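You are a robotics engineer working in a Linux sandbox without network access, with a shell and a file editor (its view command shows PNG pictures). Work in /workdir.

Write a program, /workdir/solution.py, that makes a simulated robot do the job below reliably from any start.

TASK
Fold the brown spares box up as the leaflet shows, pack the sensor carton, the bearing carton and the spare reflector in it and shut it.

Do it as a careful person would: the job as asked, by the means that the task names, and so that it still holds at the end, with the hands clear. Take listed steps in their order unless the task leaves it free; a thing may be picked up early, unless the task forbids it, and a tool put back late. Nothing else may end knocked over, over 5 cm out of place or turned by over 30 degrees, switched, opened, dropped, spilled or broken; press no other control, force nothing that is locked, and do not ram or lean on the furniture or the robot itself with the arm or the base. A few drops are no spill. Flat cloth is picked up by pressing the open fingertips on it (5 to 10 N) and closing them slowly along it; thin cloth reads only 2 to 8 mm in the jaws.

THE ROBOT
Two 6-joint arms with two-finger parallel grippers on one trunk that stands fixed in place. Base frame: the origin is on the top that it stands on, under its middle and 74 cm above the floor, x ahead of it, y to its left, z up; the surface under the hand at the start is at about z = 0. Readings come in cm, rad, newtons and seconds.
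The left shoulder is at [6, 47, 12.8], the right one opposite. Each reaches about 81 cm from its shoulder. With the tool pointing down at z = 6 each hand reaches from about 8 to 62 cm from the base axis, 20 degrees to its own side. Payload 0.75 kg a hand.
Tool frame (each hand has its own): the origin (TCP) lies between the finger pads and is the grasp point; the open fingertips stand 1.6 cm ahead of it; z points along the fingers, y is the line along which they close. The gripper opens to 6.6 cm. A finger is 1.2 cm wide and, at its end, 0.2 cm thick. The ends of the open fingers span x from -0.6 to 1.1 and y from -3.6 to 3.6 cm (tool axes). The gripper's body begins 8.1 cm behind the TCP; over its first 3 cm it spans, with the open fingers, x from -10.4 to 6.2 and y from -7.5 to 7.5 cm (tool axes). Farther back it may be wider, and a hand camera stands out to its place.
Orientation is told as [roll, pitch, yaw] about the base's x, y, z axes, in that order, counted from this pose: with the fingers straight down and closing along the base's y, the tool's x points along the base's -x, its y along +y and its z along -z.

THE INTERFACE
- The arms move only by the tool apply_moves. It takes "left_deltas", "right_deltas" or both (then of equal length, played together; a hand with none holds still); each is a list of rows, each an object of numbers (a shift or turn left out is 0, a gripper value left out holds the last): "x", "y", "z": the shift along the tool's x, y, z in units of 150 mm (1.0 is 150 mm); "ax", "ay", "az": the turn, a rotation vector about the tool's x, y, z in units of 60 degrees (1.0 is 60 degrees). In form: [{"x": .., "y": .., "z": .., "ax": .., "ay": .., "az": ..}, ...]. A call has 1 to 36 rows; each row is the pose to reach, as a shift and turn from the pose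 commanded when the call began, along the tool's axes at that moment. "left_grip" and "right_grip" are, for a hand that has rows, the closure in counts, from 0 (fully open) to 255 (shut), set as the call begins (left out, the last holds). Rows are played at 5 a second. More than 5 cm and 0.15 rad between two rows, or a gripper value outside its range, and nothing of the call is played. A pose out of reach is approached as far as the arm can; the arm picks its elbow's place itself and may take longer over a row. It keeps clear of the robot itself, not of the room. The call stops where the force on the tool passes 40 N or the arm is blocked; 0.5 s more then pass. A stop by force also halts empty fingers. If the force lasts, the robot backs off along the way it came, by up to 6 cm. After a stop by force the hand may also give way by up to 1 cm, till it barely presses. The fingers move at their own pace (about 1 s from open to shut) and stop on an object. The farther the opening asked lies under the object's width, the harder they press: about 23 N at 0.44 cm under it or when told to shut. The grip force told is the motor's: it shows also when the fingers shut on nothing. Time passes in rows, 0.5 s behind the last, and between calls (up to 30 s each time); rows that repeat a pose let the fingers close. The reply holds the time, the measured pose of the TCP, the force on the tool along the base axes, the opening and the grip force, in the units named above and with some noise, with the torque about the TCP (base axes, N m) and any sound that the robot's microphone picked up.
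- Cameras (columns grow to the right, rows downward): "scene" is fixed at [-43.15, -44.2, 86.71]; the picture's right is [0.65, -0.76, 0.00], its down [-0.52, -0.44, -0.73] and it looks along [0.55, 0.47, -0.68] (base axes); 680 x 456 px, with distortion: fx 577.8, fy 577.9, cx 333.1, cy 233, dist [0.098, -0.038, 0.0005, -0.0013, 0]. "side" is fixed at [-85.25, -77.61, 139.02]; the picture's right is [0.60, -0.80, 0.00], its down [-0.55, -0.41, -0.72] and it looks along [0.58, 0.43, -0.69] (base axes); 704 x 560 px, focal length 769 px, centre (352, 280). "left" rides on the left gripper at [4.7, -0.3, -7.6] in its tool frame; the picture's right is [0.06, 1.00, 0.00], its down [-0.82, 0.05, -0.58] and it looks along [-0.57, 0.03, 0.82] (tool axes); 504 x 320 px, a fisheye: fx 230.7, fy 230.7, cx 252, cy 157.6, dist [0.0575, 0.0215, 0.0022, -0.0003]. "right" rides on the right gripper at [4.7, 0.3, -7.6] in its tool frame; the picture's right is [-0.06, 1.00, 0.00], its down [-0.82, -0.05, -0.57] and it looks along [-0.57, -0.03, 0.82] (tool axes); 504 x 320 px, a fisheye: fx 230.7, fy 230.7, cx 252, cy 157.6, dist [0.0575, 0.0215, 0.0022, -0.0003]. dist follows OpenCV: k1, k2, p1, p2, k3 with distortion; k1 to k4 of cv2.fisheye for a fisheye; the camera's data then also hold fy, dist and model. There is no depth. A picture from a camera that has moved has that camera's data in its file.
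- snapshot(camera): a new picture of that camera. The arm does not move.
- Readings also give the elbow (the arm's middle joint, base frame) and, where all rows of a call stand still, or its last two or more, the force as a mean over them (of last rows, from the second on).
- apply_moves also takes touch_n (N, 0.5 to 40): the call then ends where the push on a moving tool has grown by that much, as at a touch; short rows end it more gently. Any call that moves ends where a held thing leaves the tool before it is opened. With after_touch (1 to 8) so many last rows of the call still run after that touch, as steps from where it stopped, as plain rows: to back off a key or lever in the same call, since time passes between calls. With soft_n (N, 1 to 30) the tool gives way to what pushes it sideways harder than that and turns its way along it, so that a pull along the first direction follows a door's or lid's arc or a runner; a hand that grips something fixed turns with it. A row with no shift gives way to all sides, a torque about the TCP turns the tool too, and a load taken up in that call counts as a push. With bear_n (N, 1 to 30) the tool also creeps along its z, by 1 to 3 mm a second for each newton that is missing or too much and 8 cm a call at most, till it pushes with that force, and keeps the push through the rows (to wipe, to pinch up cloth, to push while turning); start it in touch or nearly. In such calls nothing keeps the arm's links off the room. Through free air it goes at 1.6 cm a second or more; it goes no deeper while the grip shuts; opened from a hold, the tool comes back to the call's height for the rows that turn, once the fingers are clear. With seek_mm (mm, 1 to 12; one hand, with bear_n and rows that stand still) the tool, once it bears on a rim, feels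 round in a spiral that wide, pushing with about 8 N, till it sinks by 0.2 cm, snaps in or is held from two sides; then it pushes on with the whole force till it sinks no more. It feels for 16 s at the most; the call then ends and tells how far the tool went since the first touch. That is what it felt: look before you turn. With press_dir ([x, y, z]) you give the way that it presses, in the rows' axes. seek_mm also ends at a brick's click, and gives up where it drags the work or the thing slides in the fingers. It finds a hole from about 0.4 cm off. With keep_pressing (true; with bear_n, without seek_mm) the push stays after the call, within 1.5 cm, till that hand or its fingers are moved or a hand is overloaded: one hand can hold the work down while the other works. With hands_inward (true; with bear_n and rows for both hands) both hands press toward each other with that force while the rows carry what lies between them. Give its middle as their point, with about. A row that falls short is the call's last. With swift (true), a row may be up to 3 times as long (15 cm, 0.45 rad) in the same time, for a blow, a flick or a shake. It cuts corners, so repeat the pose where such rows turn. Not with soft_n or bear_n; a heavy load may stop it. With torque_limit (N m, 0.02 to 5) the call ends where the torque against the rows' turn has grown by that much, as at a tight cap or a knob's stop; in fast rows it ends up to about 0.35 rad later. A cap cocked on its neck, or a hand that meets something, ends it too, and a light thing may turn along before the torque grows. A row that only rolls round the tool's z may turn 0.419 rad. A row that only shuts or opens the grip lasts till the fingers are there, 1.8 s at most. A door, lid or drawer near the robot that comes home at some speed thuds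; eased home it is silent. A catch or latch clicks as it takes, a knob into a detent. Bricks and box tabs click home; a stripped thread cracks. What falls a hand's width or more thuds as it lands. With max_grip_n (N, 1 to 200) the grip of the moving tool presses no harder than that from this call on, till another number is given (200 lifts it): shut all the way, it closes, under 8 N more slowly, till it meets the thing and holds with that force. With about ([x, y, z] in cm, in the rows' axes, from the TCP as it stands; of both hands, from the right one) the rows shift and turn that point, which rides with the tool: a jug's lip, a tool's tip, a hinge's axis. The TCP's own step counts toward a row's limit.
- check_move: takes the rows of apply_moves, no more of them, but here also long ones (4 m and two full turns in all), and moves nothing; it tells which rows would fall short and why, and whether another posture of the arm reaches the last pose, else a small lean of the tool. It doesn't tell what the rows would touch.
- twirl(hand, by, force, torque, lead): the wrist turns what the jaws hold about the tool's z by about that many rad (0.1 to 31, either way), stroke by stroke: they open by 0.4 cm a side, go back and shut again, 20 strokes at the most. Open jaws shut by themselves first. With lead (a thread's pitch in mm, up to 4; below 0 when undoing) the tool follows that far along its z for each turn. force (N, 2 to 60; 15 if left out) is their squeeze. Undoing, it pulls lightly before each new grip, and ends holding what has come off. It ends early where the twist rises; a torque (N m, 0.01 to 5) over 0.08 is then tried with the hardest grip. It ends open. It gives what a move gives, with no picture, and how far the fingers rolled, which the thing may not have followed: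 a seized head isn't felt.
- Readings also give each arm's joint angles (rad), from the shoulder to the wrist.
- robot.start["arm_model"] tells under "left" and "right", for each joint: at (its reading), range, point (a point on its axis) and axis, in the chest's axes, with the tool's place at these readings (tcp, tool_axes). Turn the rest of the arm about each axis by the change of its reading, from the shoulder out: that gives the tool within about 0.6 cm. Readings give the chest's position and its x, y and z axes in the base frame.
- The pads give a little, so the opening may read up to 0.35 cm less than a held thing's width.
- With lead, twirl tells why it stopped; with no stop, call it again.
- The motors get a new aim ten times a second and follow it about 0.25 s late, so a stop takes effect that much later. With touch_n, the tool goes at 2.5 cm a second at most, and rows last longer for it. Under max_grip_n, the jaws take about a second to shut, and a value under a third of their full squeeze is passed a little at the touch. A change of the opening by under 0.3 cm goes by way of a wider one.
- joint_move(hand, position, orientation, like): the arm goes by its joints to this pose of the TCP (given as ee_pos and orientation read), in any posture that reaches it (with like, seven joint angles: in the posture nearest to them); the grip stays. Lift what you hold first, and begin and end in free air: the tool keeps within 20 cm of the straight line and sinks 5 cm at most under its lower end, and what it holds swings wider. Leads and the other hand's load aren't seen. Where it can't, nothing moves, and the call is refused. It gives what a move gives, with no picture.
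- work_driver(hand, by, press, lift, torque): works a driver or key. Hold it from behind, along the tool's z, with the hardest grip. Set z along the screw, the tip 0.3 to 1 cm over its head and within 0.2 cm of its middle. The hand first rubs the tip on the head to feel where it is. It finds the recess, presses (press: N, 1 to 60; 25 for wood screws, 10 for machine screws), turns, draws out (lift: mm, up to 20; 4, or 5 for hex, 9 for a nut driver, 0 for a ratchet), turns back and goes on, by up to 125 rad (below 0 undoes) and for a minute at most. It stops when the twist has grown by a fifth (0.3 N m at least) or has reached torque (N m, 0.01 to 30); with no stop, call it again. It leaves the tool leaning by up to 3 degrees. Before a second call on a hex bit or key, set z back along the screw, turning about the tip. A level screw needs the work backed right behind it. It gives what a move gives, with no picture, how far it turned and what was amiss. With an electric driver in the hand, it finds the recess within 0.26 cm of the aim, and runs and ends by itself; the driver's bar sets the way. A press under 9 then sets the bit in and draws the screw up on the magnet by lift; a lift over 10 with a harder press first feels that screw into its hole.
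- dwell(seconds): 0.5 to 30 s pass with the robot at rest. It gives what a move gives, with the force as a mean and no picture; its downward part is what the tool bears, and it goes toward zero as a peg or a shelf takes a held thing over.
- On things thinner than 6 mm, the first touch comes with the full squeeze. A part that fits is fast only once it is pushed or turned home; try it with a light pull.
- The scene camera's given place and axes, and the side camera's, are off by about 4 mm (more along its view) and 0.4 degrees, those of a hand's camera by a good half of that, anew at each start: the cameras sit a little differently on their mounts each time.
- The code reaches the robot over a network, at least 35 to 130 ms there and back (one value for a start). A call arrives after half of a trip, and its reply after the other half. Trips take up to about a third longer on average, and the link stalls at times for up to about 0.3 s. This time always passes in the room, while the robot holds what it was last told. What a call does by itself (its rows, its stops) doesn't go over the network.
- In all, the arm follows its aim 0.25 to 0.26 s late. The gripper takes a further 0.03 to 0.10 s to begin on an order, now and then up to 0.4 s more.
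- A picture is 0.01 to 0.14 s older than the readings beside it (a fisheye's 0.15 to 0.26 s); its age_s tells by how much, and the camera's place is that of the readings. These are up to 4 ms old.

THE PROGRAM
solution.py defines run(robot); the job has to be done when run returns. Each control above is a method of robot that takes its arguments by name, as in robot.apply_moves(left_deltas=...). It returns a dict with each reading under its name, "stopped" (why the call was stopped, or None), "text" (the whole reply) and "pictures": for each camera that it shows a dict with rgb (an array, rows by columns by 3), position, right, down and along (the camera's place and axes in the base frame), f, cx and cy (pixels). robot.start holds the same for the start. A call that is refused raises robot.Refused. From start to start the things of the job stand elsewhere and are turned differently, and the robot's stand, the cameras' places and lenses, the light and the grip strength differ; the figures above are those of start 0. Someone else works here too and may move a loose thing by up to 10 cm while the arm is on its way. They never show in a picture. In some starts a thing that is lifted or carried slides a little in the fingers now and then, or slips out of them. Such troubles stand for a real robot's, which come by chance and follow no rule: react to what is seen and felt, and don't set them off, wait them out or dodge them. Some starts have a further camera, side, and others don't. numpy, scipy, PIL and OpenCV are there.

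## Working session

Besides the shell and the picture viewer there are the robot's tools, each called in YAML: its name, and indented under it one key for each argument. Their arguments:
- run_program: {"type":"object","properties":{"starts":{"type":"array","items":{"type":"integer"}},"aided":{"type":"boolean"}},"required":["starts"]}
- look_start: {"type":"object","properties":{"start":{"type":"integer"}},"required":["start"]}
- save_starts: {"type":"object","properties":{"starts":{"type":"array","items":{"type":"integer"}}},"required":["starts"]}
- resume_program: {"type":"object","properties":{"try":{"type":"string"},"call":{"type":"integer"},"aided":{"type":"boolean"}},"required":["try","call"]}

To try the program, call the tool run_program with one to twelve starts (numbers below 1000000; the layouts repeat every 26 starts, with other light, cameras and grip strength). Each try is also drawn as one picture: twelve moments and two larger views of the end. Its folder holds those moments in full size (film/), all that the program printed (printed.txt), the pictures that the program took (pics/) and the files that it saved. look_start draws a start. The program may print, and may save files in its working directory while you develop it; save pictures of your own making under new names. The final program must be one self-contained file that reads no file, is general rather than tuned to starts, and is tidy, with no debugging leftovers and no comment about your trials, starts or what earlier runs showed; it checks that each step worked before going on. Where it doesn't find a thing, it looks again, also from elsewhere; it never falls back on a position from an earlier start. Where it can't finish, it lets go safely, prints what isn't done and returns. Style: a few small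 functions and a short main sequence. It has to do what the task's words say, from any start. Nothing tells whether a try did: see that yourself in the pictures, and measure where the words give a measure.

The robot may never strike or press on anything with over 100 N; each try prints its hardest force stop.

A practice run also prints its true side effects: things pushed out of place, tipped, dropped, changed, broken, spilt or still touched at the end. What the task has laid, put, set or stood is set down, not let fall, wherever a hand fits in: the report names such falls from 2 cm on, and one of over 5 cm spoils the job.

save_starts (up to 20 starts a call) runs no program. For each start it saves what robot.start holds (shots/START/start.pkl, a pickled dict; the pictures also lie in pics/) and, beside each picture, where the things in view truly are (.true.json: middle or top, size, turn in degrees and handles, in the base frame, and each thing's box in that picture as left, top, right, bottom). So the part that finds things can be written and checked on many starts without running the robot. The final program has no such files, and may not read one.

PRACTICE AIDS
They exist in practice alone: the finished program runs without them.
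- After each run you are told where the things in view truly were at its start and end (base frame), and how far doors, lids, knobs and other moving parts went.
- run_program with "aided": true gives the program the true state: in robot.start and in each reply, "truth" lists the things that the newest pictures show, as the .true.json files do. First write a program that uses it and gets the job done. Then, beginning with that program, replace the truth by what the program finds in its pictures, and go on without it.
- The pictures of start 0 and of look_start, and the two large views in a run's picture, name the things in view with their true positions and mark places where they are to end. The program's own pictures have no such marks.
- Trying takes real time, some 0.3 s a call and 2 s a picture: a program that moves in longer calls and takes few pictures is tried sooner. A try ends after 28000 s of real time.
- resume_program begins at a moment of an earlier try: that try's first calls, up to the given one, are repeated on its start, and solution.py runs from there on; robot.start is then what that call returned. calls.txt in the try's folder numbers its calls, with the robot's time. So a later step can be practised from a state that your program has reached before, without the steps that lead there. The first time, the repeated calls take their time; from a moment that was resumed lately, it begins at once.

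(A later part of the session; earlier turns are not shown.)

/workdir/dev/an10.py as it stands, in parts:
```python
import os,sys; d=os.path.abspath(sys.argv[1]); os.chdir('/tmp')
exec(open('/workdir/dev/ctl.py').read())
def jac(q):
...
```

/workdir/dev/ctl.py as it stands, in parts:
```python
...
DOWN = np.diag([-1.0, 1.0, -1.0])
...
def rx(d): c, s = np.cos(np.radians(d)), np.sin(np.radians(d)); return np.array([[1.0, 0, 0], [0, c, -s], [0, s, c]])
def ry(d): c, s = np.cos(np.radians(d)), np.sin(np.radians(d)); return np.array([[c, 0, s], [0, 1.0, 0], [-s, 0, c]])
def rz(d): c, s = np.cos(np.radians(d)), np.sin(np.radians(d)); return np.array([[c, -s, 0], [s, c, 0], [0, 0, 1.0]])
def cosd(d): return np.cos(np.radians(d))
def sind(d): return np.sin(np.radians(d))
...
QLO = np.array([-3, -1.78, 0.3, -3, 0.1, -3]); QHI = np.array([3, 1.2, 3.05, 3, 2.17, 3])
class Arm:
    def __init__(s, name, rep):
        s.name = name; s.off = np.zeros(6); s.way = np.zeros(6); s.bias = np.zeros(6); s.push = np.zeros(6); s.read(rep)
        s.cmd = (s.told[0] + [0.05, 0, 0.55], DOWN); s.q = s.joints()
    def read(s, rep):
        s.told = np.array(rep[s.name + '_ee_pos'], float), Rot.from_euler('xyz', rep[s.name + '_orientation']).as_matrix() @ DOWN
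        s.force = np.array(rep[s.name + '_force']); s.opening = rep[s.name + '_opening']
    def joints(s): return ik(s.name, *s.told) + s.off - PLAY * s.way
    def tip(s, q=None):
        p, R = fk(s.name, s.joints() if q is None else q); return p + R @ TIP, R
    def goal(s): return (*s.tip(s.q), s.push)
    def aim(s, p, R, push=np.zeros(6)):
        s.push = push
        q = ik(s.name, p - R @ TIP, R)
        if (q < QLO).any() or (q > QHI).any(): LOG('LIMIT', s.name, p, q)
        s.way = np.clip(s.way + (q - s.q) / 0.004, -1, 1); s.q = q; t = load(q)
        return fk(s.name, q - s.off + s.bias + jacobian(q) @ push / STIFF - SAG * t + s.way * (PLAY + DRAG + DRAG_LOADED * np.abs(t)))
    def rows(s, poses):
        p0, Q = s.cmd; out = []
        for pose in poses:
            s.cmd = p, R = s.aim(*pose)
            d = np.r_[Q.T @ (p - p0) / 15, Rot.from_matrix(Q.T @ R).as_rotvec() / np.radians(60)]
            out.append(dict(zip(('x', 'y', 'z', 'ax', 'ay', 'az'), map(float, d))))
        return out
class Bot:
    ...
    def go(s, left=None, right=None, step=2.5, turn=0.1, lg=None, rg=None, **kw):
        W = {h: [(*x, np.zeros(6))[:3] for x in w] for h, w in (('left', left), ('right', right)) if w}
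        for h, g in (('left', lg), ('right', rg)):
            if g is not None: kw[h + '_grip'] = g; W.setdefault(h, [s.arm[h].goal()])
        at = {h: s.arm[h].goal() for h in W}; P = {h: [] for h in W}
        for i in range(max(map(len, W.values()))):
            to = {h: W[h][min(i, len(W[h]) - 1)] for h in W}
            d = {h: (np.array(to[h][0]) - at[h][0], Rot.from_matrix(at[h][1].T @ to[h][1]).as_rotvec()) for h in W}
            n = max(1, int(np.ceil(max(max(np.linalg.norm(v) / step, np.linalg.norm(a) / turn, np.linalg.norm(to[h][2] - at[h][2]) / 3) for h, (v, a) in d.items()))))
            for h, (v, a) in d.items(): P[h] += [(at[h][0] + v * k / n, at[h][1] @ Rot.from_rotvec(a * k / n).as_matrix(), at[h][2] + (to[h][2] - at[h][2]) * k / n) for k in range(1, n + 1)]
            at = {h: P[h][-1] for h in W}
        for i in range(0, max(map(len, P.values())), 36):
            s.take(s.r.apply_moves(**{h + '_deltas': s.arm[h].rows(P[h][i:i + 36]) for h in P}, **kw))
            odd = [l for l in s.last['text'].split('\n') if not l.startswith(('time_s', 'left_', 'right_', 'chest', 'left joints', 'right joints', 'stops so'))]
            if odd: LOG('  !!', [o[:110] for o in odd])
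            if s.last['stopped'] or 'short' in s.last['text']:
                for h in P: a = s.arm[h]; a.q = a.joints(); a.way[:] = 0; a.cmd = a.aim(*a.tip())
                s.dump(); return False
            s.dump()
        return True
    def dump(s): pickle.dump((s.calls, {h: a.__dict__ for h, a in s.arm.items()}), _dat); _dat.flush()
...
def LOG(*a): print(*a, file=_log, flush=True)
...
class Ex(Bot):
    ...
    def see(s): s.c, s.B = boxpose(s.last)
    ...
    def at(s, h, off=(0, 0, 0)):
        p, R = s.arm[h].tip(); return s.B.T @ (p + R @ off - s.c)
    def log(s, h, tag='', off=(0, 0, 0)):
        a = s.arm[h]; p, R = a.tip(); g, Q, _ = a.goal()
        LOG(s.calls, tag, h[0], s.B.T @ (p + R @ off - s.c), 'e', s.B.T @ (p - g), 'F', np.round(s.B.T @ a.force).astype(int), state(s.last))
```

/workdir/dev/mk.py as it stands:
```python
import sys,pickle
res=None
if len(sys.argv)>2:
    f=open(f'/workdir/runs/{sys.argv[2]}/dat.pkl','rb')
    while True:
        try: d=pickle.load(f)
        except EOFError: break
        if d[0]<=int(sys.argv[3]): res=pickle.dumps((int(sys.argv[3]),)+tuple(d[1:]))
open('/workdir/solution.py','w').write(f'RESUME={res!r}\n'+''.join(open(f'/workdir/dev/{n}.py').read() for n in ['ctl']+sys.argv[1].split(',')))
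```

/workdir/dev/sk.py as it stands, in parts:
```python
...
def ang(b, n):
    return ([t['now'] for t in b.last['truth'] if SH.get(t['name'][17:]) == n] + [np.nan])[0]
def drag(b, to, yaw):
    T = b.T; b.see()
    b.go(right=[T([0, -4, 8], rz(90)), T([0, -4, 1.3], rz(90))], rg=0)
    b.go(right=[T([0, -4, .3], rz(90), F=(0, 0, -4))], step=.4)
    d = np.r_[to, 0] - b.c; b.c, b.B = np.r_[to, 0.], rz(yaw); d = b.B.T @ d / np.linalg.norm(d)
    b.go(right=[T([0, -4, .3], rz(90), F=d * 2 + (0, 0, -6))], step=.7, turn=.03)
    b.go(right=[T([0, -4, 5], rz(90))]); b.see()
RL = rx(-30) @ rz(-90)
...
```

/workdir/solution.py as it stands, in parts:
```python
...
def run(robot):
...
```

```bash
cd /workdir && D=$(ls -d runs/* | tail -1); cat $D/log.txt; head -12 runs/017_start0/calls.txt | cut -c1-150
```

```text
  !! ["right hand out of reach, approached as far as the arm can: row 11 (row 11: the arm would meet the robot's body"]
  !! ["left hand out of reach, approached as far as the arm can: row 6 (row 6: the arm would meet the robot's body; s", "right hand out of reach, approached as far as the arm can: row 6 (row 6: the arm would meet the robot's body; "]
  !! ["right hand out of reach, approached as far as the arm can: row 1 (row 1: the arm would meet the robot's body; "]
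13 2 r [ -0.28 -18.1    1.81] e [ 0.01 -0.08  0.  ] F [1 0 1] box [14.8, -18.6, 0.2] 7 t0 WT=1
  !! ["right hand out of reach, approached as far as the arm can: row 1 (row 1: the arm would meet the robot's body; "]
14 4 r [ -0.29 -18.11   1.8 ] e [ 0.01 -0.08  0.  ] F [0 0 1] box [14.8, -18.6, 0.2] 7 t0 WT=1
  !! ["right hand out of reach, approached as far as the arm can: row 1 (row 1: the arm would meet the robot's body; "]
15 6 r [ -0.3  -18.12   1.79] e [ 0.01 -0.08  0.  ] F [ 0 -1  0] box [14.8, -18.6, 0.2] 7 t0 WT=1
  !! ["right hand out of reach, approached as far as the arm can: row 1 (row 1: the arm would meet the robot's body; "]
16 8 r [ -0.31 -18.13   1.78] e [ 0.01 -0.08  0.  ] F [1 0 1] box [14.8, -18.6, 0.2] 7 t0 WT=1
  !! ["right hand out of reach, approached as far as the arm can: row 1 (row 1: the arm would meet the robot's body; "]
17 10 r [ -0.31 -18.13   1.77] e [ 0.01 -0.08  0.  ] F [0 0 2] box [14.8, -18.6, 0.2] 7 t0 WT=1
  !! ["right hand out of reach, approached as far as the arm can: row 1 (row 1: the arm would meet the robot's body; "]
18 12 r [ -0.32 -18.14   1.77] e [ 0.01 -0.08  0.  ] F [ 0 -1  1] box [14.8, -18.6, 0.2] 7 t0 WT=1
  !! ['stopped in row 2 (left hand): the force on the tool passed its limit at 42 N (the readings are from after the ']
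P 3 t0 5 k 0 a0 0.1 0:-1 0:0 0:17 0:22 0:30 0:42 [ 0  0 -1] [ 0 -1 -1]
   rest 0.1
LIMIT left [ 22.67 -21.77   1.32] [-1.3   1.25  0.2  -0.1   1.18  0.21]
LIMIT left [ 23.86 -23.58   1.31] [-1.29  1.26  0.2  -0.12  1.18  0.23]
LIMIT left [ 25.04 -25.39   1.3 ] [-1.28  1.26  0.2  -0.13  1.18  0.26]
  !! ['left hand out of reach, approached as far as the arm can: row 4 (row 4: joint 2 at its end (1 is at the should']
LIMIT left [ 23.24 -21.19   0.4 ] [-1.29  1.21  0.31 -0.12  1.12  0.23]
LIMIT left [ 23.39 -21.54   0.39] [-1.29  1.27  0.2  -0.12  1.17  0.22]
LIMIT left [ 23.54 -21.89   0.38] [-1.29  1.27  0.2  -0.12  1.17  0.23]
LIMIT left [ 23.69 -22.24   0.37] [-1.29  1.27  0.2  -0.12  1.17  0.23]
LIMIT left [ 23.84 -22.59   0.37] [-1.29  1.27  0.2  -0.12  1.17  0.23]
LIMIT left [ 23.99 -22.94   0.36] [-1.29  1.27  0.2  -0.12  1.17  0.24]
LIMIT left [ 24.14 -23.29   0.35] [-1.29  1.27  0.2  -0.12  1.17  0.24]
LIMIT left [ 24.29 -23.64   0.34] [-1.28  1.27  0.2  -0.12  1.17  0.24]
LIMIT left [ 24.44 -23.99   0.33] [-1.28  1.27  0.2  -0.13  1.16  0.25]
LIMIT left [ 24.59 -24.34   0.32] [-1.28  1.27  0.2  -0.13  1.16  0.25]
LIMIT left [ 24.74 -24.69   0.32] [-1.28  1.27  0.2  -0.13  1.16  0.25]
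LIMIT left [ 24.89 -25.04   0.31] [-1.28  1.27  0.2  -0.13  1.16  0.26]
LIMIT left [ 25.04 -25.39   0.3 ] [-1.28  1.28  0.2  -0.13  1.16  0.26]
LIMIT left [ 23.69 -21.34   0.01] [-1.28  1.27  0.2  -0.13  1.16  0.26]
LIMIT left [ 23.57 -21.38   0.13] [-1.28  1.27  0.2  -0.13  1.16  0.25]
LIMIT left [ 23.45 -21.43   0.26] [-1.29  1.27  0.2  -0.13  1.17  0.25]
LIMIT left [ 23.33 -21.48   0.38] [-1.29  1.27  0.2  -0.12  1.17  0.25]
LIMIT left [ 23.33 -21.48   0.38] [-1.29  1.27  0.2  -0.12  1.17  0.25]
LIMIT left [ 23.33 -21.48   0.38] [-1.29  1.27  0.2  -0.12  1.17  0.25]
P 5 t0 25 k 0 a0 0.2 0:5 0:9 0:10 0:9 0:15 -0:28 -0:39 -0:43 [-2  1  0] [ 0  0 -1]
LIMIT left [ 23.31 -21.41   0.37] [-1.29  1.27  0.2  -0.12  1.17  0.25]
LIMIT left [ 23.31 -21.42   0.38] [-1.29  1.27  0.2  -0.12  1.17  0.25]
LIMIT left [ 23.32 -21.44   0.38] [-1.29  1.27  0.2  -0.12  1.17  0.25]
LIMIT left [ 23.32 -21.46   0.38] [-1.29  1.27  0.2  -0.12  1.17  0.25]
LIMIT left [ 23.33 -21.48   0.38] [-1.29  1.27  0.2  -0.12  1.17  0.25]
LIMIT left [ 23.33 -21.48   0.71] [-1.29  1.26  0.2  -0.12  1.17  0.25]
LIMIT left [ 23.33 -21.48   1.05] [-1.29  1.26  0.2  -0.12  1.18  0.25]
LIMIT left [ 23.33 -21.48   1.38] [-1.29  1.25  0.2  -0.12  1.18  0.25]
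   rest 0.0
LIMIT left [ 24.15 -23.33   1.33] [-1.28  1.26  0.2  -0.13  1.18  0.25]
LIMIT left [ 25.04 -25.39   1.3 ] [-1.28  1.26  0.2  -0.13  1.18  0.26]
LIMIT left [ 23.89 -21.55   0.76] [-1.28  1.26  0.2  -0.13  1.17  0.26]
LIMIT left [ 24.   -21.9    0.72] [-1.28  1.26  0.2  -0.13  1.17  0.26]
LIMIT left [ 24.1  -22.25   0.68] [-1.28  1.26  0.2  -0.13  1.17  0.26]
LIMIT left [ 24.2  -22.59   0.64] [-1.28  1.27  0.2  -0.13  1.17  0.26]
LIMIT left [ 24.31 -22.94   0.59] [-1.28  1.27  0.2  -0.13  1.17  0.26]
LIMIT left [ 24.41 -23.29   0.55] [-1.28  1.27  0.2  -0.13  1.17  0.26]
LIMIT left [ 24.52 -23.64   0.51] [-1.28  1.27  0.2  -0.13  1.17  0.26]
LIMIT left [ 24.62 -23.99   0.47] [-1.28  1.27  0.2  -0.13  1.17  0.26]
LIMIT left [ 24.73 -24.34   0.43] [-1.28  1.27  0.2  -0.13  1.16  0.26]
LIMIT left [ 24.83 -24.69   0.38] [-1.28  1.27  0.2  -0.13  1.16  0.26]
LIMIT left [ 24.94 -25.04   0.34] [-1.28  1.27  0.2  -0.13  1.16  0.26]
LIMIT left [ 25.04 -25.39   0.3 ] [-1.28  1.28  0.2  -0.13  1.16  0.26]
LIMIT left [ 23.88 -21.29   0.  ] [-1.28  1.27  0.2  -0.13  1.16  0.26]
LIMIT left [ 23.95 -21.29   0.12] [-1.28  1.27  0.2  -0.13  1.16  0.26]
LIMIT left [ 24.02 -21.29   0.25] [-1.28  1.27  0.2  -0.13  1.17  0.26]
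LIMIT left [ 24.09 -21.28   0.37] [-1.28  1.27  0.2  -0.13  1.17  0.26]
LIMIT left [ 24.09 -21.28   0.37] [-1.28  1.27  0.2  -0.13  1.17  0.26]
LIMIT left [ 24.09 -21.28   0.37] [-1.28  1.27  0.2  -0.13  1.17  0.26]
LIMIT left [ 24.09 -21.28   0.37] [-1.28  1.27  0.2  -0.13  1.17  0.26]
P 8 t0 25 k 0 a0 0.1 0:8 0:5 0:6 0:6 0:6 1:18 -0:38 -0:52 [-5  0 -2] [-1  0 -2]
LIMIT left [ 24.06 -21.19   0.36] [-1.28  1.27  0.2  -0.13  1.17  0.26]
LIMIT left [ 24.07 -21.22   0.36] [-1.28  1.27  0.2  -0.13  1.17  0.26]
LIMIT left [ 24.07 -21.24   0.36] [-1.28  1.27  0.2  -0.13  1.17  0.26]
LIMIT left [ 24.08 -21.26   0.36] [-1.28  1.27  0.2  -0.13  1.17  0.26]
LIMIT left [ 24.09 -21.28   0.37] [-1.28  1.27  0.2  -0.13  1.17  0.26]
LIMIT left [ 24.09 -21.28   0.7 ] [-1.28  1.26  0.2  -0.13  1.17  0.26]
LIMIT left [ 24.09 -21.28   1.03] [-1.28  1.26  0.2  -0.13  1.18  0.26]
LIMIT left [ 24.09 -21.28   1.37] [-1.28  1.25  0.2  -0.13  1.18  0.26]
   rest -0.0
LIMIT left [ 24.32 -22.37   1.33] [-1.28  1.25  0.2  -0.13  1.18  0.25]
LIMIT left [ 24.62 -23.68   1.31] [-1.28  1.26  0.2  -0.12  1.18  0.24]
LIMIT left [ 24.92 -24.98   1.3 ] [-1.28  1.26  0.2  -0.12  1.17  0.23]
LIMIT left [ 23.92 -21.61   0.8 ] [-1.28  1.26  0.2  -0.12  1.17  0.24]
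LIMIT left [ 24.03 -21.98   0.74] [-1.28  1.26  0.2  -0.12  1.17  0.24]
LIMIT left [ 24.14 -22.36   0.69] [-1.28  1.26  0.2  -0.12  1.17  0.24]
LIMIT left [ 24.25 -22.73   0.63] [-1.28  1.27  0.2  -0.12  1.17  0.24]
LIMIT left [ 24.36 -23.11   0.58] [-1.28  1.27  0.2  -0.12  1.17  0.24]
LIMIT left [ 24.47 -23.48   0.52] [-1.28  1.27  0.2  -0.12  1.16  0.24]
LIMIT left [ 24.58 -23.86   0.47] [-1.28  1.27  0.2  -0.12  1.16  0.24]
LIMIT left [ 24.69 -24.23   0.41] [-1.28  1.27  0.2  -0.12  1.16  0.24]
LIMIT left [ 24.8  -24.61   0.36] [-1.28  1.27  0.2  -0.12  1.16  0.24]
LIMIT left [ 24.92 -24.98   0.3 ] [-1.28  1.27  0.2  -0.12  1.16  0.24]
LIMIT left [ 23.9  -21.29  -0.  ] [-1.28  1.26  0.22 -0.12  1.15  0.24]
LIMIT left [ 23.98 -21.26   0.07] [-1.28  1.26  0.22 -0.12  1.15  0.24]
LIMIT left [ 24.05 -21.23   0.14] [-1.28  1.26  0.23 -0.12  1.15  0.24]
LIMIT left [ 24.12 -21.2    0.22] [-1.28  1.25  0.23 -0.12  1.15  0.24]
LIMIT left [ 24.12 -21.2    0.22] [-1.28  1.25  0.23 -0.12  1.15  0.24]
LIMIT left [ 24.12 -21.2    0.22] [-1.28  1.25  0.23 -0.12  1.15  0.24]
P 5 t0 12 k 0 a0 0.0 0:1 0:0 0:2 0:2 0:6 0:20 0:30 0:44 [ 0  0 -2] [-1 -1 -2]
LIMIT left [ 24.12 -21.2    0.22] [-1.28  1.25  0.23 -0.12  1.15  0.24]
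LIMIT left [ 24.12 -21.2    0.22] [-1.28  1.25  0.23 -0.12  1.15  0.24]
LIMIT left [ 24.12 -21.2    0.22] [-1.28  1.25  0.23 -0.12  1.15  0.24]
LIMIT left [ 24.12 -21.2    0.22] [-1.28  1.25  0.23 -0.12  1.15  0.24]
LIMIT left [ 24.12 -21.2    0.22] [-1.28  1.25  0.23 -0.12  1.15  0.24]
LIMIT left [ 24.12 -21.2    0.55] [-1.28  1.26  0.2  -0.12  1.17  0.24]
LIMIT left [ 24.12 -21.2    0.89] [-1.28  1.26  0.2  -0.12  1.17  0.24]
LIMIT left [ 24.12 -21.2    1.22] [-1.28  1.25  0.2  -0.12  1.18  0.24]
   rest 0.1
LIMIT left [ 24.5  -22.99   1.25] [-1.28  1.26  0.2  -0.12  1.18  0.24]
LIMIT left [ 24.92 -24.88   1.3 ] [-1.28  1.26  0.2  -0.12  1.17  0.24]
LIMIT left [ 23.94 -21.59   0.81] [-1.28  1.26  0.2  -0.12  1.17  0.24]
LIMIT left [ 24.05 -21.95   0.75] [-1.28  1.26  0.2  -0.12  1.17  0.24]
LIMIT left [ 24.16 -22.32   0.69] [-1.28  1.26  0.2  -0.12  1.17  0.24]
LIMIT left [ 24.26 -22.69   0.64] [-1.28  1.27  0.2  -0.12  1.17  0.24]
LIMIT left [ 24.37 -23.05   0.58] [-1.28  1.27  0.2  -0.12  1.17  0.24]
LIMIT left [ 24.48 -23.42   0.53] [-1.28  1.27  0.2  -0.12  1.16  0.24]
LIMIT left [ 24.59 -23.79   0.47] [-1.28  1.27  0.2  -0.12  1.16  0.24]
LIMIT left [ 24.7  -24.15   0.41] [-1.28  1.27  0.2  -0.12  1.16  0.24]
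LIMIT left [ 24.81 -24.52   0.36] [-1.28  1.27  0.2  -0.12  1.16  0.24]
LIMIT left [ 24.92 -24.88   0.3 ] [-1.28  1.27  0.2  -0.12  1.16  0.24]
LIMIT left [ 23.96 -21.29   0.05] [-1.28  1.27  0.2  -0.12  1.16  0.24]
LIMIT left [ 24.07 -21.27   0.16] [-1.28  1.27  0.2  -0.12  1.16  0.24]
LIMIT left [ 24.18 -21.25   0.28] [-1.28  1.27  0.2  -0.12  1.16  0.24]
LIMIT left [ 24.28 -21.23   0.39] [-1.28  1.27  0.2  -0.12  1.17  0.24]
LIMIT left [ 24.28 -21.23   0.39] [-1.28  1.27  0.2  -0.12  1.17  0.24]
LIMIT left [ 24.28 -21.23   0.39] [-1.28  1.27  0.2  -0.12  1.17  0.24]
P 5 t0 5 k 0.6 a0 0.1 0:-1 0:2 0:6 0:12 0:25 0:41 [-2  0 -2] [-1  0 -1]
LIMIT left [ 24.26 -21.16   0.39] [-1.28  1.27  0.2  -0.12  1.17  0.24]
LIMIT left [ 24.27 -21.18   0.39] [-1.28  1.27  0.2  -0.12  1.17  0.24]
LIMIT left [ 24.27 -21.2    0.39] [-1.28  1.27  0.2  -0.12  1.17  0.24]
LIMIT left [ 24.28 -21.21   0.39] [-1.28  1.27  0.2  -0.12  1.17  0.24]
LIMIT left [ 24.28 -21.23   0.39] [-1.28  1.27  0.2  -0.12  1.17  0.24]
LIMIT left [ 24.28 -21.23   0.73] [-1.28  1.26  0.2  -0.12  1.17  0.24]
LIMIT left [ 24.28 -21.23   1.06] [-1.28  1.26  0.2  -0.12  1.18  0.24]
LIMIT left [ 24.28 -21.23   1.39] [-1.28  1.25  0.2  -0.12  1.18  0.24]
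   rest 0.1
LIMIT left [ 24.57 -22.81   1.33] [-1.28  1.26  0.2  -0.12  1.18  0.24]
LIMIT left [ 24.92 -24.58   1.3 ] [-1.28  1.26  0.2  -0.12  1.17  0.24]
LIMIT left [ 24.02 -21.57   0.83] [-1.28  1.26  0.2  -0.12  1.17  0.24]
LIMIT left [ 24.13 -21.95   0.76] [-1.28  1.26  0.2  -0.12  1.17  0.24]
LIMIT left [ 24.24 -22.32   0.7 ] [-1.28  1.26  0.2  -0.12  1.17  0.24]
LIMIT left [ 24.36 -22.7    0.63] [-1.28  1.27  0.2  -0.12  1.17  0.24]
LIMIT left [ 24.47 -23.08   0.56] [-1.28  1.27  0.2  -0.12  1.17  0.24]
LIMIT left [ 24.58 -23.45   0.5 ] [-1.28  1.27  0.2  -0.12  1.16  0.24]
LIMIT left [ 24.69 -23.83   0.43] [-1.28  1.27  0.2  -0.12  1.16  0.24]
LIMIT left [ 24.8  -24.21   0.37] [-1.28  1.27  0.2  -0.12  1.16  0.24]
LIMIT left [ 24.92 -24.58   0.3 ] [-1.28  1.27  0.2  -0.12  1.16  0.24]
LIMIT left [ 24.09 -21.24   0.07] [-1.28  1.27  0.2  -0.12  1.16  0.24]
LIMIT left [ 24.24 -21.19   0.18] [-1.28  1.27  0.2  -0.12  1.16  0.24]
LIMIT left [ 24.39 -21.15   0.29] [-1.27  1.27  0.2  -0.12  1.17  0.25]
LIMIT left [ 24.55 -21.1    0.4 ] [-1.27  1.27  0.2  -0.12  1.17  0.25]
LIMIT left [ 24.55 -21.1    0.4 ] [-1.27  1.27  0.2  -0.12  1.17  0.25]
LIMIT left [ 24.55 -21.1    0.4 ] [-1.27  1.27  0.2  -0.12  1.17  0.25]
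P 5 t0 5 k 0 a0 0.1 0:-2 0:2 0:4 0:12 0:24 0:34 0:36 0:51 [-1  0 -2] [-1  0 -2]
LIMIT left [ 24.54 -21.07   0.4 ] [-1.27  1.27  0.2  -0.12  1.17  0.25]
LIMIT left [ 24.54 -21.08   0.4 ] [-1.27  1.27  0.2  -0.12  1.17  0.25]
LIMIT left [ 24.54 -21.08   0.4 ] [-1.27  1.27  0.2  -0.12  1.17  0.25]
LIMIT left [ 24.54 -21.09   0.4 ] [-1.27  1.27  0.2  -0.12  1.17  0.25]
LIMIT left [ 24.55 -21.1    0.4 ] [-1.27  1.27  0.2  -0.12  1.17  0.25]
LIMIT left [ 24.55 -21.1    0.73] [-1.27  1.26  0.2  -0.12  1.17  0.25]
LIMIT left [ 24.55 -21.1    1.07] [-1.27  1.26  0.2  -0.12  1.18  0.25]
LIMIT left [ 24.55 -21.1    1.4 ] [-1.27  1.25  0.2  -0.12  1.18  0.25]
   rest 0.1
LIMIT left [ 24.66 -22.67   1.34] [-1.28  1.25  0.2  -0.12  1.18  0.24]
LIMIT left [ 24.82 -24.38   1.3 ] [-1.28  1.26  0.2  -0.12  1.17  0.24]
LIMIT left [ 23.98 -21.56   0.85] [-1.28  1.26  0.2  -0.12  1.17  0.24]
LIMIT left [ 24.08 -21.91   0.78] [-1.28  1.26  0.2  -0.12  1.17  0.24]
LIMIT left [ 24.19 -22.26   0.71] [-1.28  1.26  0.2  -0.12  1.17  0.24]
LIMIT left [ 24.29 -22.62   0.64] [-1.28  1.27  0.2  -0.12  1.17  0.24]
LIMIT left [ 24.4  -22.97   0.57] [-1.28  1.27  0.2  -0.12  1.17  0.24]
LIMIT left [ 24.5  -23.32   0.51] [-1.28  1.27  0.2  -0.12  1.16  0.24]
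LIMIT left [ 24.61 -23.68   0.44] [-1.28  1.27  0.2  -0.12  1.16  0.24]
LIMIT left [ 24.71 -24.03   0.37] [-1.28  1.27  0.2  -0.12  1.16  0.24]
LIMIT left [ 24.82 -24.38   0.3 ] [-1.28  1.27  0.2  -0.12  1.16  0.24]
LIMIT left [ 23.96 -21.31   0.08] [-1.28  1.27  0.2  -0.12  1.16  0.24]
LIMIT left [ 24.02 -21.31   0.18] [-1.28  1.27  0.2  -0.12  1.16  0.24]
LIMIT left [ 24.08 -21.32   0.29] [-1.28  1.27  0.2  -0.12  1.16  0.24]
LIMIT left [ 24.15 -21.32   0.39] [-1.28  1.27  0.2  -0.12  1.17  0.24]
LIMIT left [ 24.15 -21.32   0.39] [-1.28  1.27  0.2  -0.12  1.17  0.24]
LIMIT left [ 24.15 -21.32   0.39] [-1.28  1.27  0.2  -0.12  1.17  0.24]
LIMIT left [ 24.15 -21.32   0.39] [-1.28  1.27  0.2  -0.12  1.17  0.24]
P 8 t0 12 k 0 a0 0.1 0:6 0:6 0:5 0:6 0:14 0:21 0:28 0:39 0:50 [-1  0 -1] [ 0  1 -1]
LIMIT left [ 24.12 -21.22   0.38] [-1.28  1.27  0.2  -0.12  1.17  0.24]
LIMIT left [ 24.12 -21.25   0.38] [-1.28  1.27  0.2  -0.12  1.17  0.24]
LIMIT left [ 24.13 -21.27   0.38] [-1.28  1.27  0.2  -0.12  1.17  0.24]
LIMIT left [ 24.14 -21.3    0.39] [-1.28  1.27  0.2  -0.12  1.17  0.24]
LIMIT left [ 24.15 -21.32   0.39] [-1.28  1.27  0.2  -0.12  1.17  0.24]
LIMIT left [ 24.15 -21.32   0.72] [-1.28  1.26  0.2  -0.12  1.17  0.24]
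LIMIT left [ 24.15 -21.32   1.06] [-1.28  1.26  0.2  -0.12  1.18  0.24]
LIMIT left [ 24.15 -21.32   1.39] [-1.28  1.25  0.2  -0.12  1.18  0.24]
   rest 0.1
LIMIT left [ 24.4  -22.69   1.33] [-1.28  1.25  0.2  -0.12  1.18  0.24]
LIMIT left [ 24.72 -24.28   1.3 ] [-1.28  1.26  0.2  -0.12  1.18  0.23]
LIMIT left [ 23.91 -21.56   0.86] [-1.28  1.26  0.2  -0.12  1.17  0.24]
LIMIT left [ 24.01 -21.9    0.79] [-1.28  1.26  0.2  -0.12  1.17  0.24]
LIMIT left [ 24.11 -22.24   0.72] [-1.28  1.26  0.2  -0.12  1.17  0.24]
LIMIT left [ 24.21 -22.58   0.65] [-1.28  1.27  0.2  -0.12  1.17  0.24]
LIMIT left [ 24.31 -22.92   0.58] [-1.28  1.27  0.2  -0.12  1.17  0.24]
LIMIT left [ 24.41 -23.26   0.51] [-1.28  1.27  0.2  -0.12  1.16  0.24]
LIMIT left [ 24.51 -23.6    0.44] [-1.28  1.27  0.2  -0.12  1.16  0.24]
LIMIT left [ 24.61 -23.94   0.37] [-1.28  1.27  0.2  -0.12  1.16  0.24]
LIMIT left [ 24.72 -24.28   0.3 ] [-1.28  1.27  0.2  -0.12  1.16  0.24]
LIMIT left [ 23.96 -21.29   0.09] [-1.28  1.27  0.2  -0.12  1.16  0.24]
LIMIT left [ 24.09 -21.26   0.19] [-1.28  1.27  0.2  -0.12  1.16  0.24]
LIMIT left [ 24.21 -21.24   0.29] [-1.28  1.27  0.2  -0.12  1.17  0.24]
LIMIT left [ 24.33 -21.21   0.39] [-1.27  1.27  0.2  -0.12  1.17  0.24]
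LIMIT left [ 24.33 -21.21   0.39] [-1.27  1.27  0.2  -0.12  1.17  0.24]
LIMIT left [ 24.33 -21.21   0.39] [-1.27  1.27  0.2  -0.12  1.17  0.24]
LIMIT left [ 24.33 -21.21   0.39] [-1.27  1.27  0.2  -0.12  1.17  0.24]
  !! ['left hand out of reach, approached as far as the arm can: row 6 (row 6: joint 2 at its end (1 is at the should']
P 8 t0 5 k 0.6 a0 0.1 0:-1 0:-1 0:-0 0:-0 1:1 2:-1 3:-0 3:-0 4:1 5:-3 6:-3 7:-1 8:-1 10:1 10:1 11:0 12:-1 13:-3 14:-2 14:-1 14:-1 -0:140 [-9 -3 -2] [-9 -3 -3]
LIMIT left [ 24.29 -21.2    0.41] [-1.28  1.23  0.28 -0.12  1.12  0.25]
LIMIT left [ 24.33 -21.21   0.39] [-1.27  1.27  0.2  -0.12  1.17  0.24]
LIMIT left [ 24.33 -21.21   0.64] [-1.27  1.26  0.2  -0.12  1.17  0.24]
LIMIT left [ 24.33 -21.21   0.89] [-1.27  1.26  0.2  -0.12  1.18  0.24]
LIMIT left [ 24.33 -21.21   1.14] [-1.27  1.26  0.2  -0.12  1.18  0.24]
LIMIT left [ 24.33 -21.21   1.39] [-1.27  1.25  0.2  -0.12  1.18  0.24]
  !! ['left hand out of reach, approached as far as the arm can: row 2 (row 2: joint 2 at its end (1 is at the should']
   rest -0.0
LIMIT left [ 25.05 -22.56   0.86] [-1.27  1.26  0.2  -0.12  1.16  0.23]
LIMIT left [ 25.39 -24.28   1.3 ] [-1.28  1.26  0.2  -0.11  1.17  0.22]
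  !! ['left hand out of reach, approached as far as the arm can: row 1 (row 1: joint 2 at its end (1 is at the should']
LIMIT left [ 24.78 -21.21   0.4 ] [-1.27  1.25  0.24 -0.12  1.13  0.24]
LIMIT left [ 24.86 -21.6    0.39] [-1.27  1.27  0.2  -0.11  1.16  0.24]
LIMIT left [ 24.93 -21.98   0.38] [-1.27  1.27  0.2  -0.11  1.16  0.23]
LIMIT left [ 25.01 -22.36   0.36] [-1.27  1.27  0.2  -0.11  1.16  0.23]
LIMIT left [ 25.09 -22.75   0.35] [-1.27  1.27  0.2  -0.11  1.16  0.23]
LIMIT left [ 25.16 -23.13   0.34] [-1.27  1.27  0.2  -0.11  1.16  0.23]
LIMIT left [ 25.24 -23.51   0.33] [-1.27  1.27  0.2  -0.11  1.16  0.23]
LIMIT left [ 25.31 -23.9    0.31] [-1.28  1.27  0.2  -0.11  1.16  0.23]
LIMIT left [ 25.39 -24.28   0.3 ] [-1.28  1.27  0.2  -0.11  1.16  0.23]
  !! ['left hand out of reach, approached as far as the arm can: row 1 (row 1: joint 2 at its end (1 is at the should']
  !! ['stopped in row 3 (left hand): the force on the tool passed its limit at 44 N (the readings are from after the ']
P 8 t0 5 k 0 a0 -0.0 -0:16 -0:25 -0:55 [-2 -1 -1] [-1 -1 -2]
LIMIT left [ 24.78 -20.85   1.42] [-1.27  1.21  0.28 -0.12  1.14  0.24]
   rest 0.0
LIMIT left [ 25.08 -22.56   1.36] [-1.27  1.25  0.2  -0.11  1.18  0.23]
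LIMIT left [ 25.39 -24.28   1.3 ] [-1.28  1.26  0.2  -0.11  1.17  0.22]
LIMIT left [ 24.53 -21.44   0.85] [-1.28  1.26  0.2  -0.11  1.17  0.22]
LIMIT left [ 24.63 -21.79   0.78] [-1.28  1.26  0.2  -0.11  1.17  0.22]
LIMIT left [ 24.74 -22.15   0.71] [-1.28  1.26  0.2  -0.11  1.17  0.22]
LIMIT left [ 24.85 -22.5    0.64] [-1.28  1.27  0.2  -0.11  1.17  0.22]
LIMIT left [ 24.96 -22.86   0.57] [-1.28  1.27  0.2  -0.11  1.16  0.23]
LIMIT left [ 25.07 -23.21   0.5 ] [-1.28  1.27  0.2  -0.11  1.16  0.23]
LIMIT left [ 25.17 -23.57   0.44] [-1.28  1.27  0.2  -0.11  1.16  0.23]
LIMIT left [ 25.28 -23.93   0.37] [-1.28  1.27  0.2  -0.11  1.16  0.23]
LIMIT left [ 25.39 -24.28   0.3 ] [-1.28  1.27  0.2  -0.11  1.16  0.23]
LIMIT left [ 24.55 -21.16   0.08] [-1.27  1.27  0.2  -0.11  1.16  0.23]
LIMIT left [ 24.66 -21.14   0.19] [-1.27  1.27  0.2  -0.11  1.16  0.23]
LIMIT left [ 24.76 -21.13   0.3 ] [-1.27  1.27  0.2  -0.12  1.16  0.23]
LIMIT left [ 24.87 -21.11   0.41] [-1.27  1.27  0.2  -0.12  1.17  0.23]
LIMIT left [ 24.87 -21.11   0.41] [-1.27  1.27  0.2  -0.12  1.17  0.23]
LIMIT left [ 24.87 -21.11   0.41] [-1.27  1.27  0.2  -0.12  1.17  0.23]
LIMIT left [ 24.87 -21.11   0.41] [-1.27  1.27  0.2  -0.12  1.17  0.23]
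LIMIT left [ 24.87 -21.11   0.41] [-1.27  1.27  0.2  -0.12  1.17  0.23]
  !! ['left hand out of reach, approached as far as the arm can: row 3 (row 3: joint 2 at its end (1 is at the should']
P 12 t0 5 k 0 a0 0.0 0:-1 0:-2 1:-1 2:-2 2:-2 3:-2 4:-2 5:-3 6:-3 6:-2 6:-1 8:-1 9:0 10:0 10:1 11:2 12:7 -0:129 [-8 -2 -4] [-6 -2 -4]
LIMIT left [ 24.81 -21.16   0.43] [-1.27  1.2   0.33 -0.11  1.08  0.23]
LIMIT left [ 24.82 -21.15   0.42] [-1.27  1.22  0.3  -0.11  1.11  0.23]
LIMIT left [ 24.84 -21.13   0.42] [-1.27  1.25  0.24 -0.11  1.14  0.23]
LIMIT left [ 24.85 -21.12   0.41] [-1.27  1.27  0.2  -0.11  1.16  0.23]
LIMIT left [ 24.87 -21.11   0.41] [-1.27  1.27  0.2  -0.12  1.17  0.23]
LIMIT left [ 24.87 -21.11   0.74] [-1.27  1.26  0.2  -0.12  1.17  0.23]
LIMIT left [ 24.87 -21.11   1.08] [-1.27  1.26  0.2  -0.12  1.18  0.23]
LIMIT left [ 24.87 -21.11   1.41] [-1.27  1.25  0.2  -0.12  1.18  0.23]
   rest 0.0
LIMIT left [ 25.32 -22.14   1.34] [-1.27  1.25  0.2  -0.11  1.18  0.21]
LIMIT left [ 25.83 -23.38   1.3 ] [-1.27  1.26  0.2  -0.1   1.17  0.19]
LIMIT left [ 25.19 -21.29   0.9 ] [-1.27  1.26  0.2  -0.1   1.17  0.19]
LIMIT left [ 25.29 -21.64   0.8 ] [-1.27  1.26  0.2  -0.1   1.17  0.19]
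LIMIT left [ 25.4  -21.98   0.7 ] [-1.27  1.26  0.2  -0.1   1.17  0.19]
LIMIT left [ 25.51 -22.33   0.6 ] [-1.27  1.27  0.2  -0.1   1.16  0.19]
LIMIT left [ 25.62 -22.68   0.5 ] [-1.27  1.27  0.2  -0.1   1.16  0.19]
LIMIT left [ 25.73 -23.03   0.4 ] [-1.27  1.27  0.2  -0.1   1.16  0.19]
LIMIT left [ 25.83 -23.38   0.3 ] [-1.27  1.27  0.2  -0.1   1.16  0.19]
  !! ['left hand out of reach, approached as far as the arm can: row 6 (row 6: joint 2 at its end (1 is at the should']
  !! ['left hand out of reach, approached as far as the arm can: row 3 (row 3: joint 2 at its end (1 is at the should', 'stopped in row 4 (left hand): the force on the tool passed its limit at 44 N (the readings are from after the ']
P 12 t0 5 k 0.6 a0 0.0 2:12 2:15 2:30 1:48 [-3  0 -2] [-2  0 -2]
   rest 1.3
1 4.6 s apply_moves
2 5.7 s apply_moves
3 9.6 s apply_moves
4 10.8 s apply_moves
5 12.3 s apply_moves
6 13.5 s apply_moves
7 15.0 s apply_moves
8 16.2 s apply_moves
9 22.3 s apply_moves
10 22.3 s snapshot
11 25.3 s apply_moves
12 26.5 s apply_moves
```

```bash
cd /workdir
cat > lg <<'E'
#!/bin/bash
D=${1:-$(ls -d /workdir/runs/* | tail -1)}; head -c ${2:-5000} $D/log.txt | cut -c1-220
E
chmod +x lg
python - <<'E'
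s=open('dev/ctl.py').read()
s=s.replace("if (q < QLO).any() or (q > QHI).any(): LOG('LIMIT', s.name, p, q)","if (q < QLO).any() or (q > QHI).any(): LOG('LIMIT', s.name, p, q); raise Halt")
s=s.replace("s.dump(); return False","s.dump(); raise Halt")
s=s.replace("class Arm:","class Halt(Exception): pass\ndef run(robot):\n    try: main(robot)\n    except Halt: pass\nclass Arm:")
open('dev/ctl.py','w').write(s)
E
cat > dev/e10.py <<'E'
def lift3(b, tag, R, f, P, A=18, N=14, s=-1, y=0):
    T = b.T; b.see(); n = s * X; name = 'S-'
    e = np.array([13.45 * s, y, 0]); f = np.array(f, float); hold = np.array([-7.5 * s, y + 1, .3]); L = 4.8
    d = lambda a: n * cosd(a) + Z * sind(a)
    b.go(right=[T(e + .9 * n + 3 * Z, R, f), T(e + .9 * n + 1.2 * Z, R, f)], left=[T(hold + Z, RL)], rg=255 * (abs(f[1]) < 1), lg=255)
    b.go(right=[T(e + .9 * n, R, f, -2 * Z)], left=[T(hold, RL, F=-6 * Z)], step=.4); e[2] = b.at('right', f)[2]; hold = b.at('left')
    b.go(right=[T(e, R, f, -2 * n), T(e, R, f, -P * n)], left=[T(hold, RL, F=-N * Z), T(hold, RL, F=.5 * P * n - N * Z)], step=.3)
    p = b.at('right', f); dx = p[0] - e[0]; e[0] = p[0]; a0 = ang(b, name); o = []; F = []
    for t in np.arange(4, A + .1, 2):
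        b.go(right=[T(e + L * (d(t) - n), R, f, -P * d(t) + min(t / 8, 2) * d(t + 90))], step=.1); q = b.at('right', f) - p; a = ang(b, name)
        if q[2] - L * sind(a) > .4: o.append('OFF'); break
        o.append(f'{a:.0f}:{100 * (q[2] - L * (sind(a) - sind(a0))):.0f}')
        F.append(np.round((b.B.T @ b.R.force)).astype(int))
    LOG(f'{tag} P{P} dx {dx:.2f} z {e[2]:.2f} a0 {a0}', *o, *F[-1:])
    p = b.at('right', f)
    b.go(right=[T(p + n, R, f), T(e + 1.5 * n + 3 * Z, R, f)], left=[T(hold, RL, F=-5 * Z), T(hold + Z, RL)], step=1)
def main(robot):
    b = Ex(robot); T = b.T
    drag(b, [19, -17.5], 5)
    b.go(right=[T([-8, -8, 15], rz(90))], left=[([22, 25, 20], rz(-70) @ DOWN), T([7.5, 1, 4], RL)])
    for P in (4, 7):
        for t in (4, 35, 50, 60): lift3(b, f'in{t}', ry(-t) @ rz(90), (0, 3.3, 0), P)
        for t in (-4, 3):
            lift3(b, f'xcam{t}', ry(-t) @ rz(0), (.6, 0, 0), P)
            lift3(b, f'xcam open{t}', ry(-t) @ rz(8), (.6, 3.3, 0), P, y=2)
        for t in (10, 20): lift3(b, f'out{t}', ry(-t) @ rz(90), (0, -.2, 0), P)
E
python dev/mk.py sk,e10
```

```text
(no output)
```

run_program:
  starts: [0]
  aided: true

```text
start 0: the program ran to its end; ended at 233 s after 148 calls; force stops 0; side effects: none; picture: runs/019_start0/film.png
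truly, at the start (base frame, cm): brown spares box middle [19.5, -9.6, 0.2], turned -175.0 degrees; sensor carton middle [10.7, 32.7, 1.5], turned -14.0 degrees; brown spares box inside top [19.5, -9.7, 0.3], turned -175.0 degrees; bearing carton middle [8.3, 25.0, 1.4], turned -14.0 degrees; spare reflector middle [5.9, 17.4, 1.3], turned -21.0 degrees; orange wiper middle [35.2, 45.7, 1.9], its own corners [[25.3, 43.6, 2.6], [26.5, 51.3, 0.1], [45.1, 55.6, 0.1], [32.3, 41.2, 1.0]], 28% lying open; brown spares box lid flap middle [22.2, -39.7, 0.2], turned to 0.0 degrees (shut 90.0, open 0.0); brown spares box left lid wing middle [31.4, -29.5, 0.2], turned to 0.0 degrees (shut 90.0, open 0.0); blue t-shirt middle [57.2, 47.6, 4.6], its own corners (two of the hem, then the upper outer ends) [[47.3, 51.9, 0.2], [50.5, 50.0, 0.1], [47.5, 43.6, 3.1], [47.5, 45.1, 0.4]], the middle of its top edge [63.0, 45.4, 7.9], 13% lying open; brown spares box lid middle [21.3, -30.1, 0.2], turned to 0.0 degrees (shut 90.0, open 0.0); brown spares box left back ear middle [31.4, -19.0, 0.2], turned to 0.0 degrees (shut 90.0, open 0.0); brown spares box right lid wing middle [11.4, -31.3, 0.2], turned to 0.0 degrees (shut 90.0, open 0.0); brown spares box back wall middle [20.4, -20.1, 0.2], turned to -0.0 degrees (shut 90.0, open 0.0); spares tray middle [8.3, 25.0, 0.7], turned -17.0 degrees; brown spares box left side middle [30.5, -8.6, 0.2], turned to 0.0 degrees (shut 90.0, open 0.0); leaflet middle [48.7, -5.2, 13.3], turned -106.0 degrees
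truly, at the end (base frame, cm): brown spares box middle [18.0, -13.8, 0.2], turned -163.0 degrees; sensor carton middle [10.7, 32.7, 1.5], turned -14.0 degrees; brown spares box inside top [18.1, -14.0, 0.3], turned -163.0 degrees; bearing carton middle [8.3, 25.0, 1.4], turned -14.0 degrees; spare reflector middle [5.9, 17.4, 1.3], turned -21.0 degrees; brown spares box left side middle [28.6, -10.6, 0.2], turned to 1.1 degrees (shut 90.0, open 0.0); brown spares box right side middle [7.5, -17.1, 0.2], turned to 1.2 degrees (shut 90.0, open 0.0); brown spares box left front ear middle [25.4, -0.3, 0.2], turned to 0.1 degrees (shut 90.0, open 0.0); brown spares box front wall middle [14.9, -3.7, 0.2], turned to 0.1 degrees (shut 90.0, open 0.0); brown spares box right front ear middle [4.3, -6.8, 0.2], turned to 0.2 degrees (shut 90.0, open 0.0); brown spares box right back ear middle [10.6, -27.2, 0.2], turned to 0.4 degrees (shut 90.0, open 0.0); brown spares box left back ear middle [31.7, -20.6, 0.2], turned to 0.4 degrees (shut 90.0, open 0.0); brown spares box wall top middle [14.1, -1.1, 0.2], turned to -0.0 degrees (shut 90.0, open 0.0); brown spares box back wall middle [21.2, -23.9, 0.2], turned to 0.0 degrees (shut 90.0, open 0.0); brown spares box inner wall middle [13.3, 1.5, 0.2], turned to -0.0 degrees (shut 90.0, open 0.0); brown spares box right lid wing middle [14.6, -36.8, 0.2], turned to 0.0 degrees (shut 90.0, open 0.0)
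truly, parts that move: brown spares box lid flap turns from 90 (shut) to 0 (open) degrees: 0 at the start, 0 to 0 on the way, 0 at the end; brown spares box left lid wing turns from 90 (shut) to 0 (open) degrees: 0 at the start, 0 to 0 on the way, 0 at the end; brown spares box lid turns from 90 (shut) to 0 (open) degrees: 0 at the start, 0 to 0 on the way, -0 at the end; brown spares box left back ear turns from 90 (shut) to 0 (open) degrees: 0 at the start, 0 to 1.2 on the way, 0.4 at the end; brown spares box right lid wing turns from 90 (shut) to 0 (open) degrees: 0 at the start, 0 to 0 on the way, 0 at the end; brown spares box back wall turns from 90 (shut) to 0 (open) degrees: -0 at the start, -0 to 0.6 on the way, 0 at the end; brown spares box left side turns from 90 (shut) to 0 (open) degrees: 0 at the start, 0 to 1.6 on the way, 1.1 at the end; brown spares box right side turns from 90 (shut) to 0 (open) degrees: 0 at the start, -0.2 to 8.5 on the way, 1.2 at the end
```

```bash
cd /workdir && ./lg
```

```text
in4 P4 dx -0.18 z -0.00 a0 0.1 4:1 5:1 6:6 7:17 7:29 OFF [-4 -1 -5]
in35 P4 dx -0.23 z 0.02 a0 0.1 -0:40 OFF [ 0  0 -2]
in50 P4 dx -0.24 z 0.05 a0 0.0 3:13 OFF [-2  2 -3]
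in60 P4 dx -0.21 z 0.09 a0 0.9 4:7 OFF [-4  2 -2]
xcam-4 P4 dx 0.65 z 0.31 a0 -0.0 -0:25 OFF [-1 -1 -2]
xcam open-4 P4 dx 0.79 z 0.35 a0 0.0 0:35 OFF [-1  0 -1]
xcam3 P4 dx 0.70 z 0.20 a0 -0.0 -0:22 -0:38 OFF [ 0  1 -2]
xcam open3 P4 dx 0.73 z 0.22 a0 -0.0 -0:35 OFF [ 0  2 -1]
out10 P4 dx -0.09 z 0.02 a0 0.2 1:13 1:38 OFF [ 1 -1 -2]
out20 P4 dx -0.16 z 0.05 a0 0.7 2:21 1:46 OFF [ 0  1 -1]
in4 P7 dx -0.18 z 0.01 a0 0.5 4:-0 5:6 5:17 6:31 6:39 OFF [-8  0 -3]
in35 P7 dx -0.23 z 0.01 a0 0.1 0:15 OFF [-5  0 -2]
in50 P7 dx -0.22 z 0.03 a0 -0.0 2:7 2:8 5:7 6:15 6:23 6:29 OFF [-7  0 -4]
in60 P7 dx -0.21 z 0.05 a0 0.1 3:2 3:2 5:5 6:5 7:18 7:27 8:40 OFF [-7  3 -4]
xcam-4 P7 dx 1.04 z 0.33 a0 -0.0 -0:31 OFF [ 0 -2  0]
xcam open-4 P7 dx 1.20 z 0.35 a0 0.1 0:31 OFF [-1 -2  0]
xcam3 P7 dx 1.05 z 0.19 a0 0.0 0:38 OFF [-1 -2  0]
xcam open3 P7 dx 1.26 z 0.20 a0 -0.0 -0:29 OFF [-1 -2  0]
out10 P7 dx -0.20 z 0.02 a0 -0.0 2:20 OFF [-7  2 -1]
out20 P7 dx -0.11 z 0.05 a0 0.8 3:8 1:47 OFF [-1  0 -2]
```

```bash
cd /workdir
cat > dev/e10.py <<'E'
def scoop(b, tilt, yaw, roll, saw, P=4, N=12, s=-1, y=0, press=14, deep=.5):
    T = b.T; b.see(); n = s * X; name = 'S-'
    R = rz(yaw) @ rx(roll) @ ry(-tilt) @ rz(90); R0 = ry(-12) @ rz(90); f = np.array([0, 3.3, 0.])
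    e = np.array([13.45 * s, y, 0]); hold = np.array([-7.5 * s, y + 2, .3]); c = np.array([8.3 * s, y, .3])
    b.go(right=[T(c + 3 * Z, R0, f), T(c + .8 * Z, R0, f)], left=[T(hold + Z, RL)], rg=0, lg=255)
    b.go(right=[T(c, R0, f, -2 * Z), T(c, R0, f, -press * Z)], step=.4); a1 = ang(b, name); F1 = b.R.force[2]
    b.go(right=[T(c, R0, f), T(c + 1.5 * Z, R0, f), T(e + n + 1.5 * Z, R, f)]); a0 = ang(b, name)
    b.go(right=[T(e + n, R, f, -2 * Z)], left=[T(hold, RL, F=-6 * Z)], step=.4); e[2] = b.at('right', f)[2]; hold = b.at('left'); o = []
    b.go(right=[T(e - .2 * n, R, f, -P * n)], left=[T(hold, RL, F=2 * n - N * Z)], step=.3)
    def lg(): o.append(f"{(b.at('right', f) - e)[0]:.2f},{(b.at('right', f) - e)[2]:.2f}:{ang(b, name):.1f}")
    lg()
    for k in (-1, 0):
        b.go(right=[T(e - deep * n + k * saw * Y, R, f, -P * n)], step=.4); lg()
    LOG(f'tilt {tilt} yaw {yaw} roll {roll} saw {saw} | F {F1:.0f} a {a1} {a0} z {e[2]:.2f} |', *o, np.round((b.B.T @ b.R.force)).astype(int))
    b.go(right=[T(e + n, R, f), T(e + 1.5 * n + 3 * Z, R, f)], left=[T(hold, RL, F=-5 * Z), T(hold + Z, RL)], step=1)
def main(robot):
    b = Ex(robot); T = b.T
    drag(b, [19, -18.5], 5)
    b.go(right=[T([-8, -8, 15], rz(90))], left=[([22, 25, 20], rz(-70) @ DOWN), T([7.5, 2, 4], RL)])
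    for tilt in (15, 25, 35, 50):
        for yaw, roll, saw in ((0, 0, 0), (0, 0, 3), (-20, -5, 3), (20, 5, 3)): scoop(b, tilt, yaw, roll, saw, y=-1)
E
python dev/mk.py sk,e10
```

```text
(no output)
```

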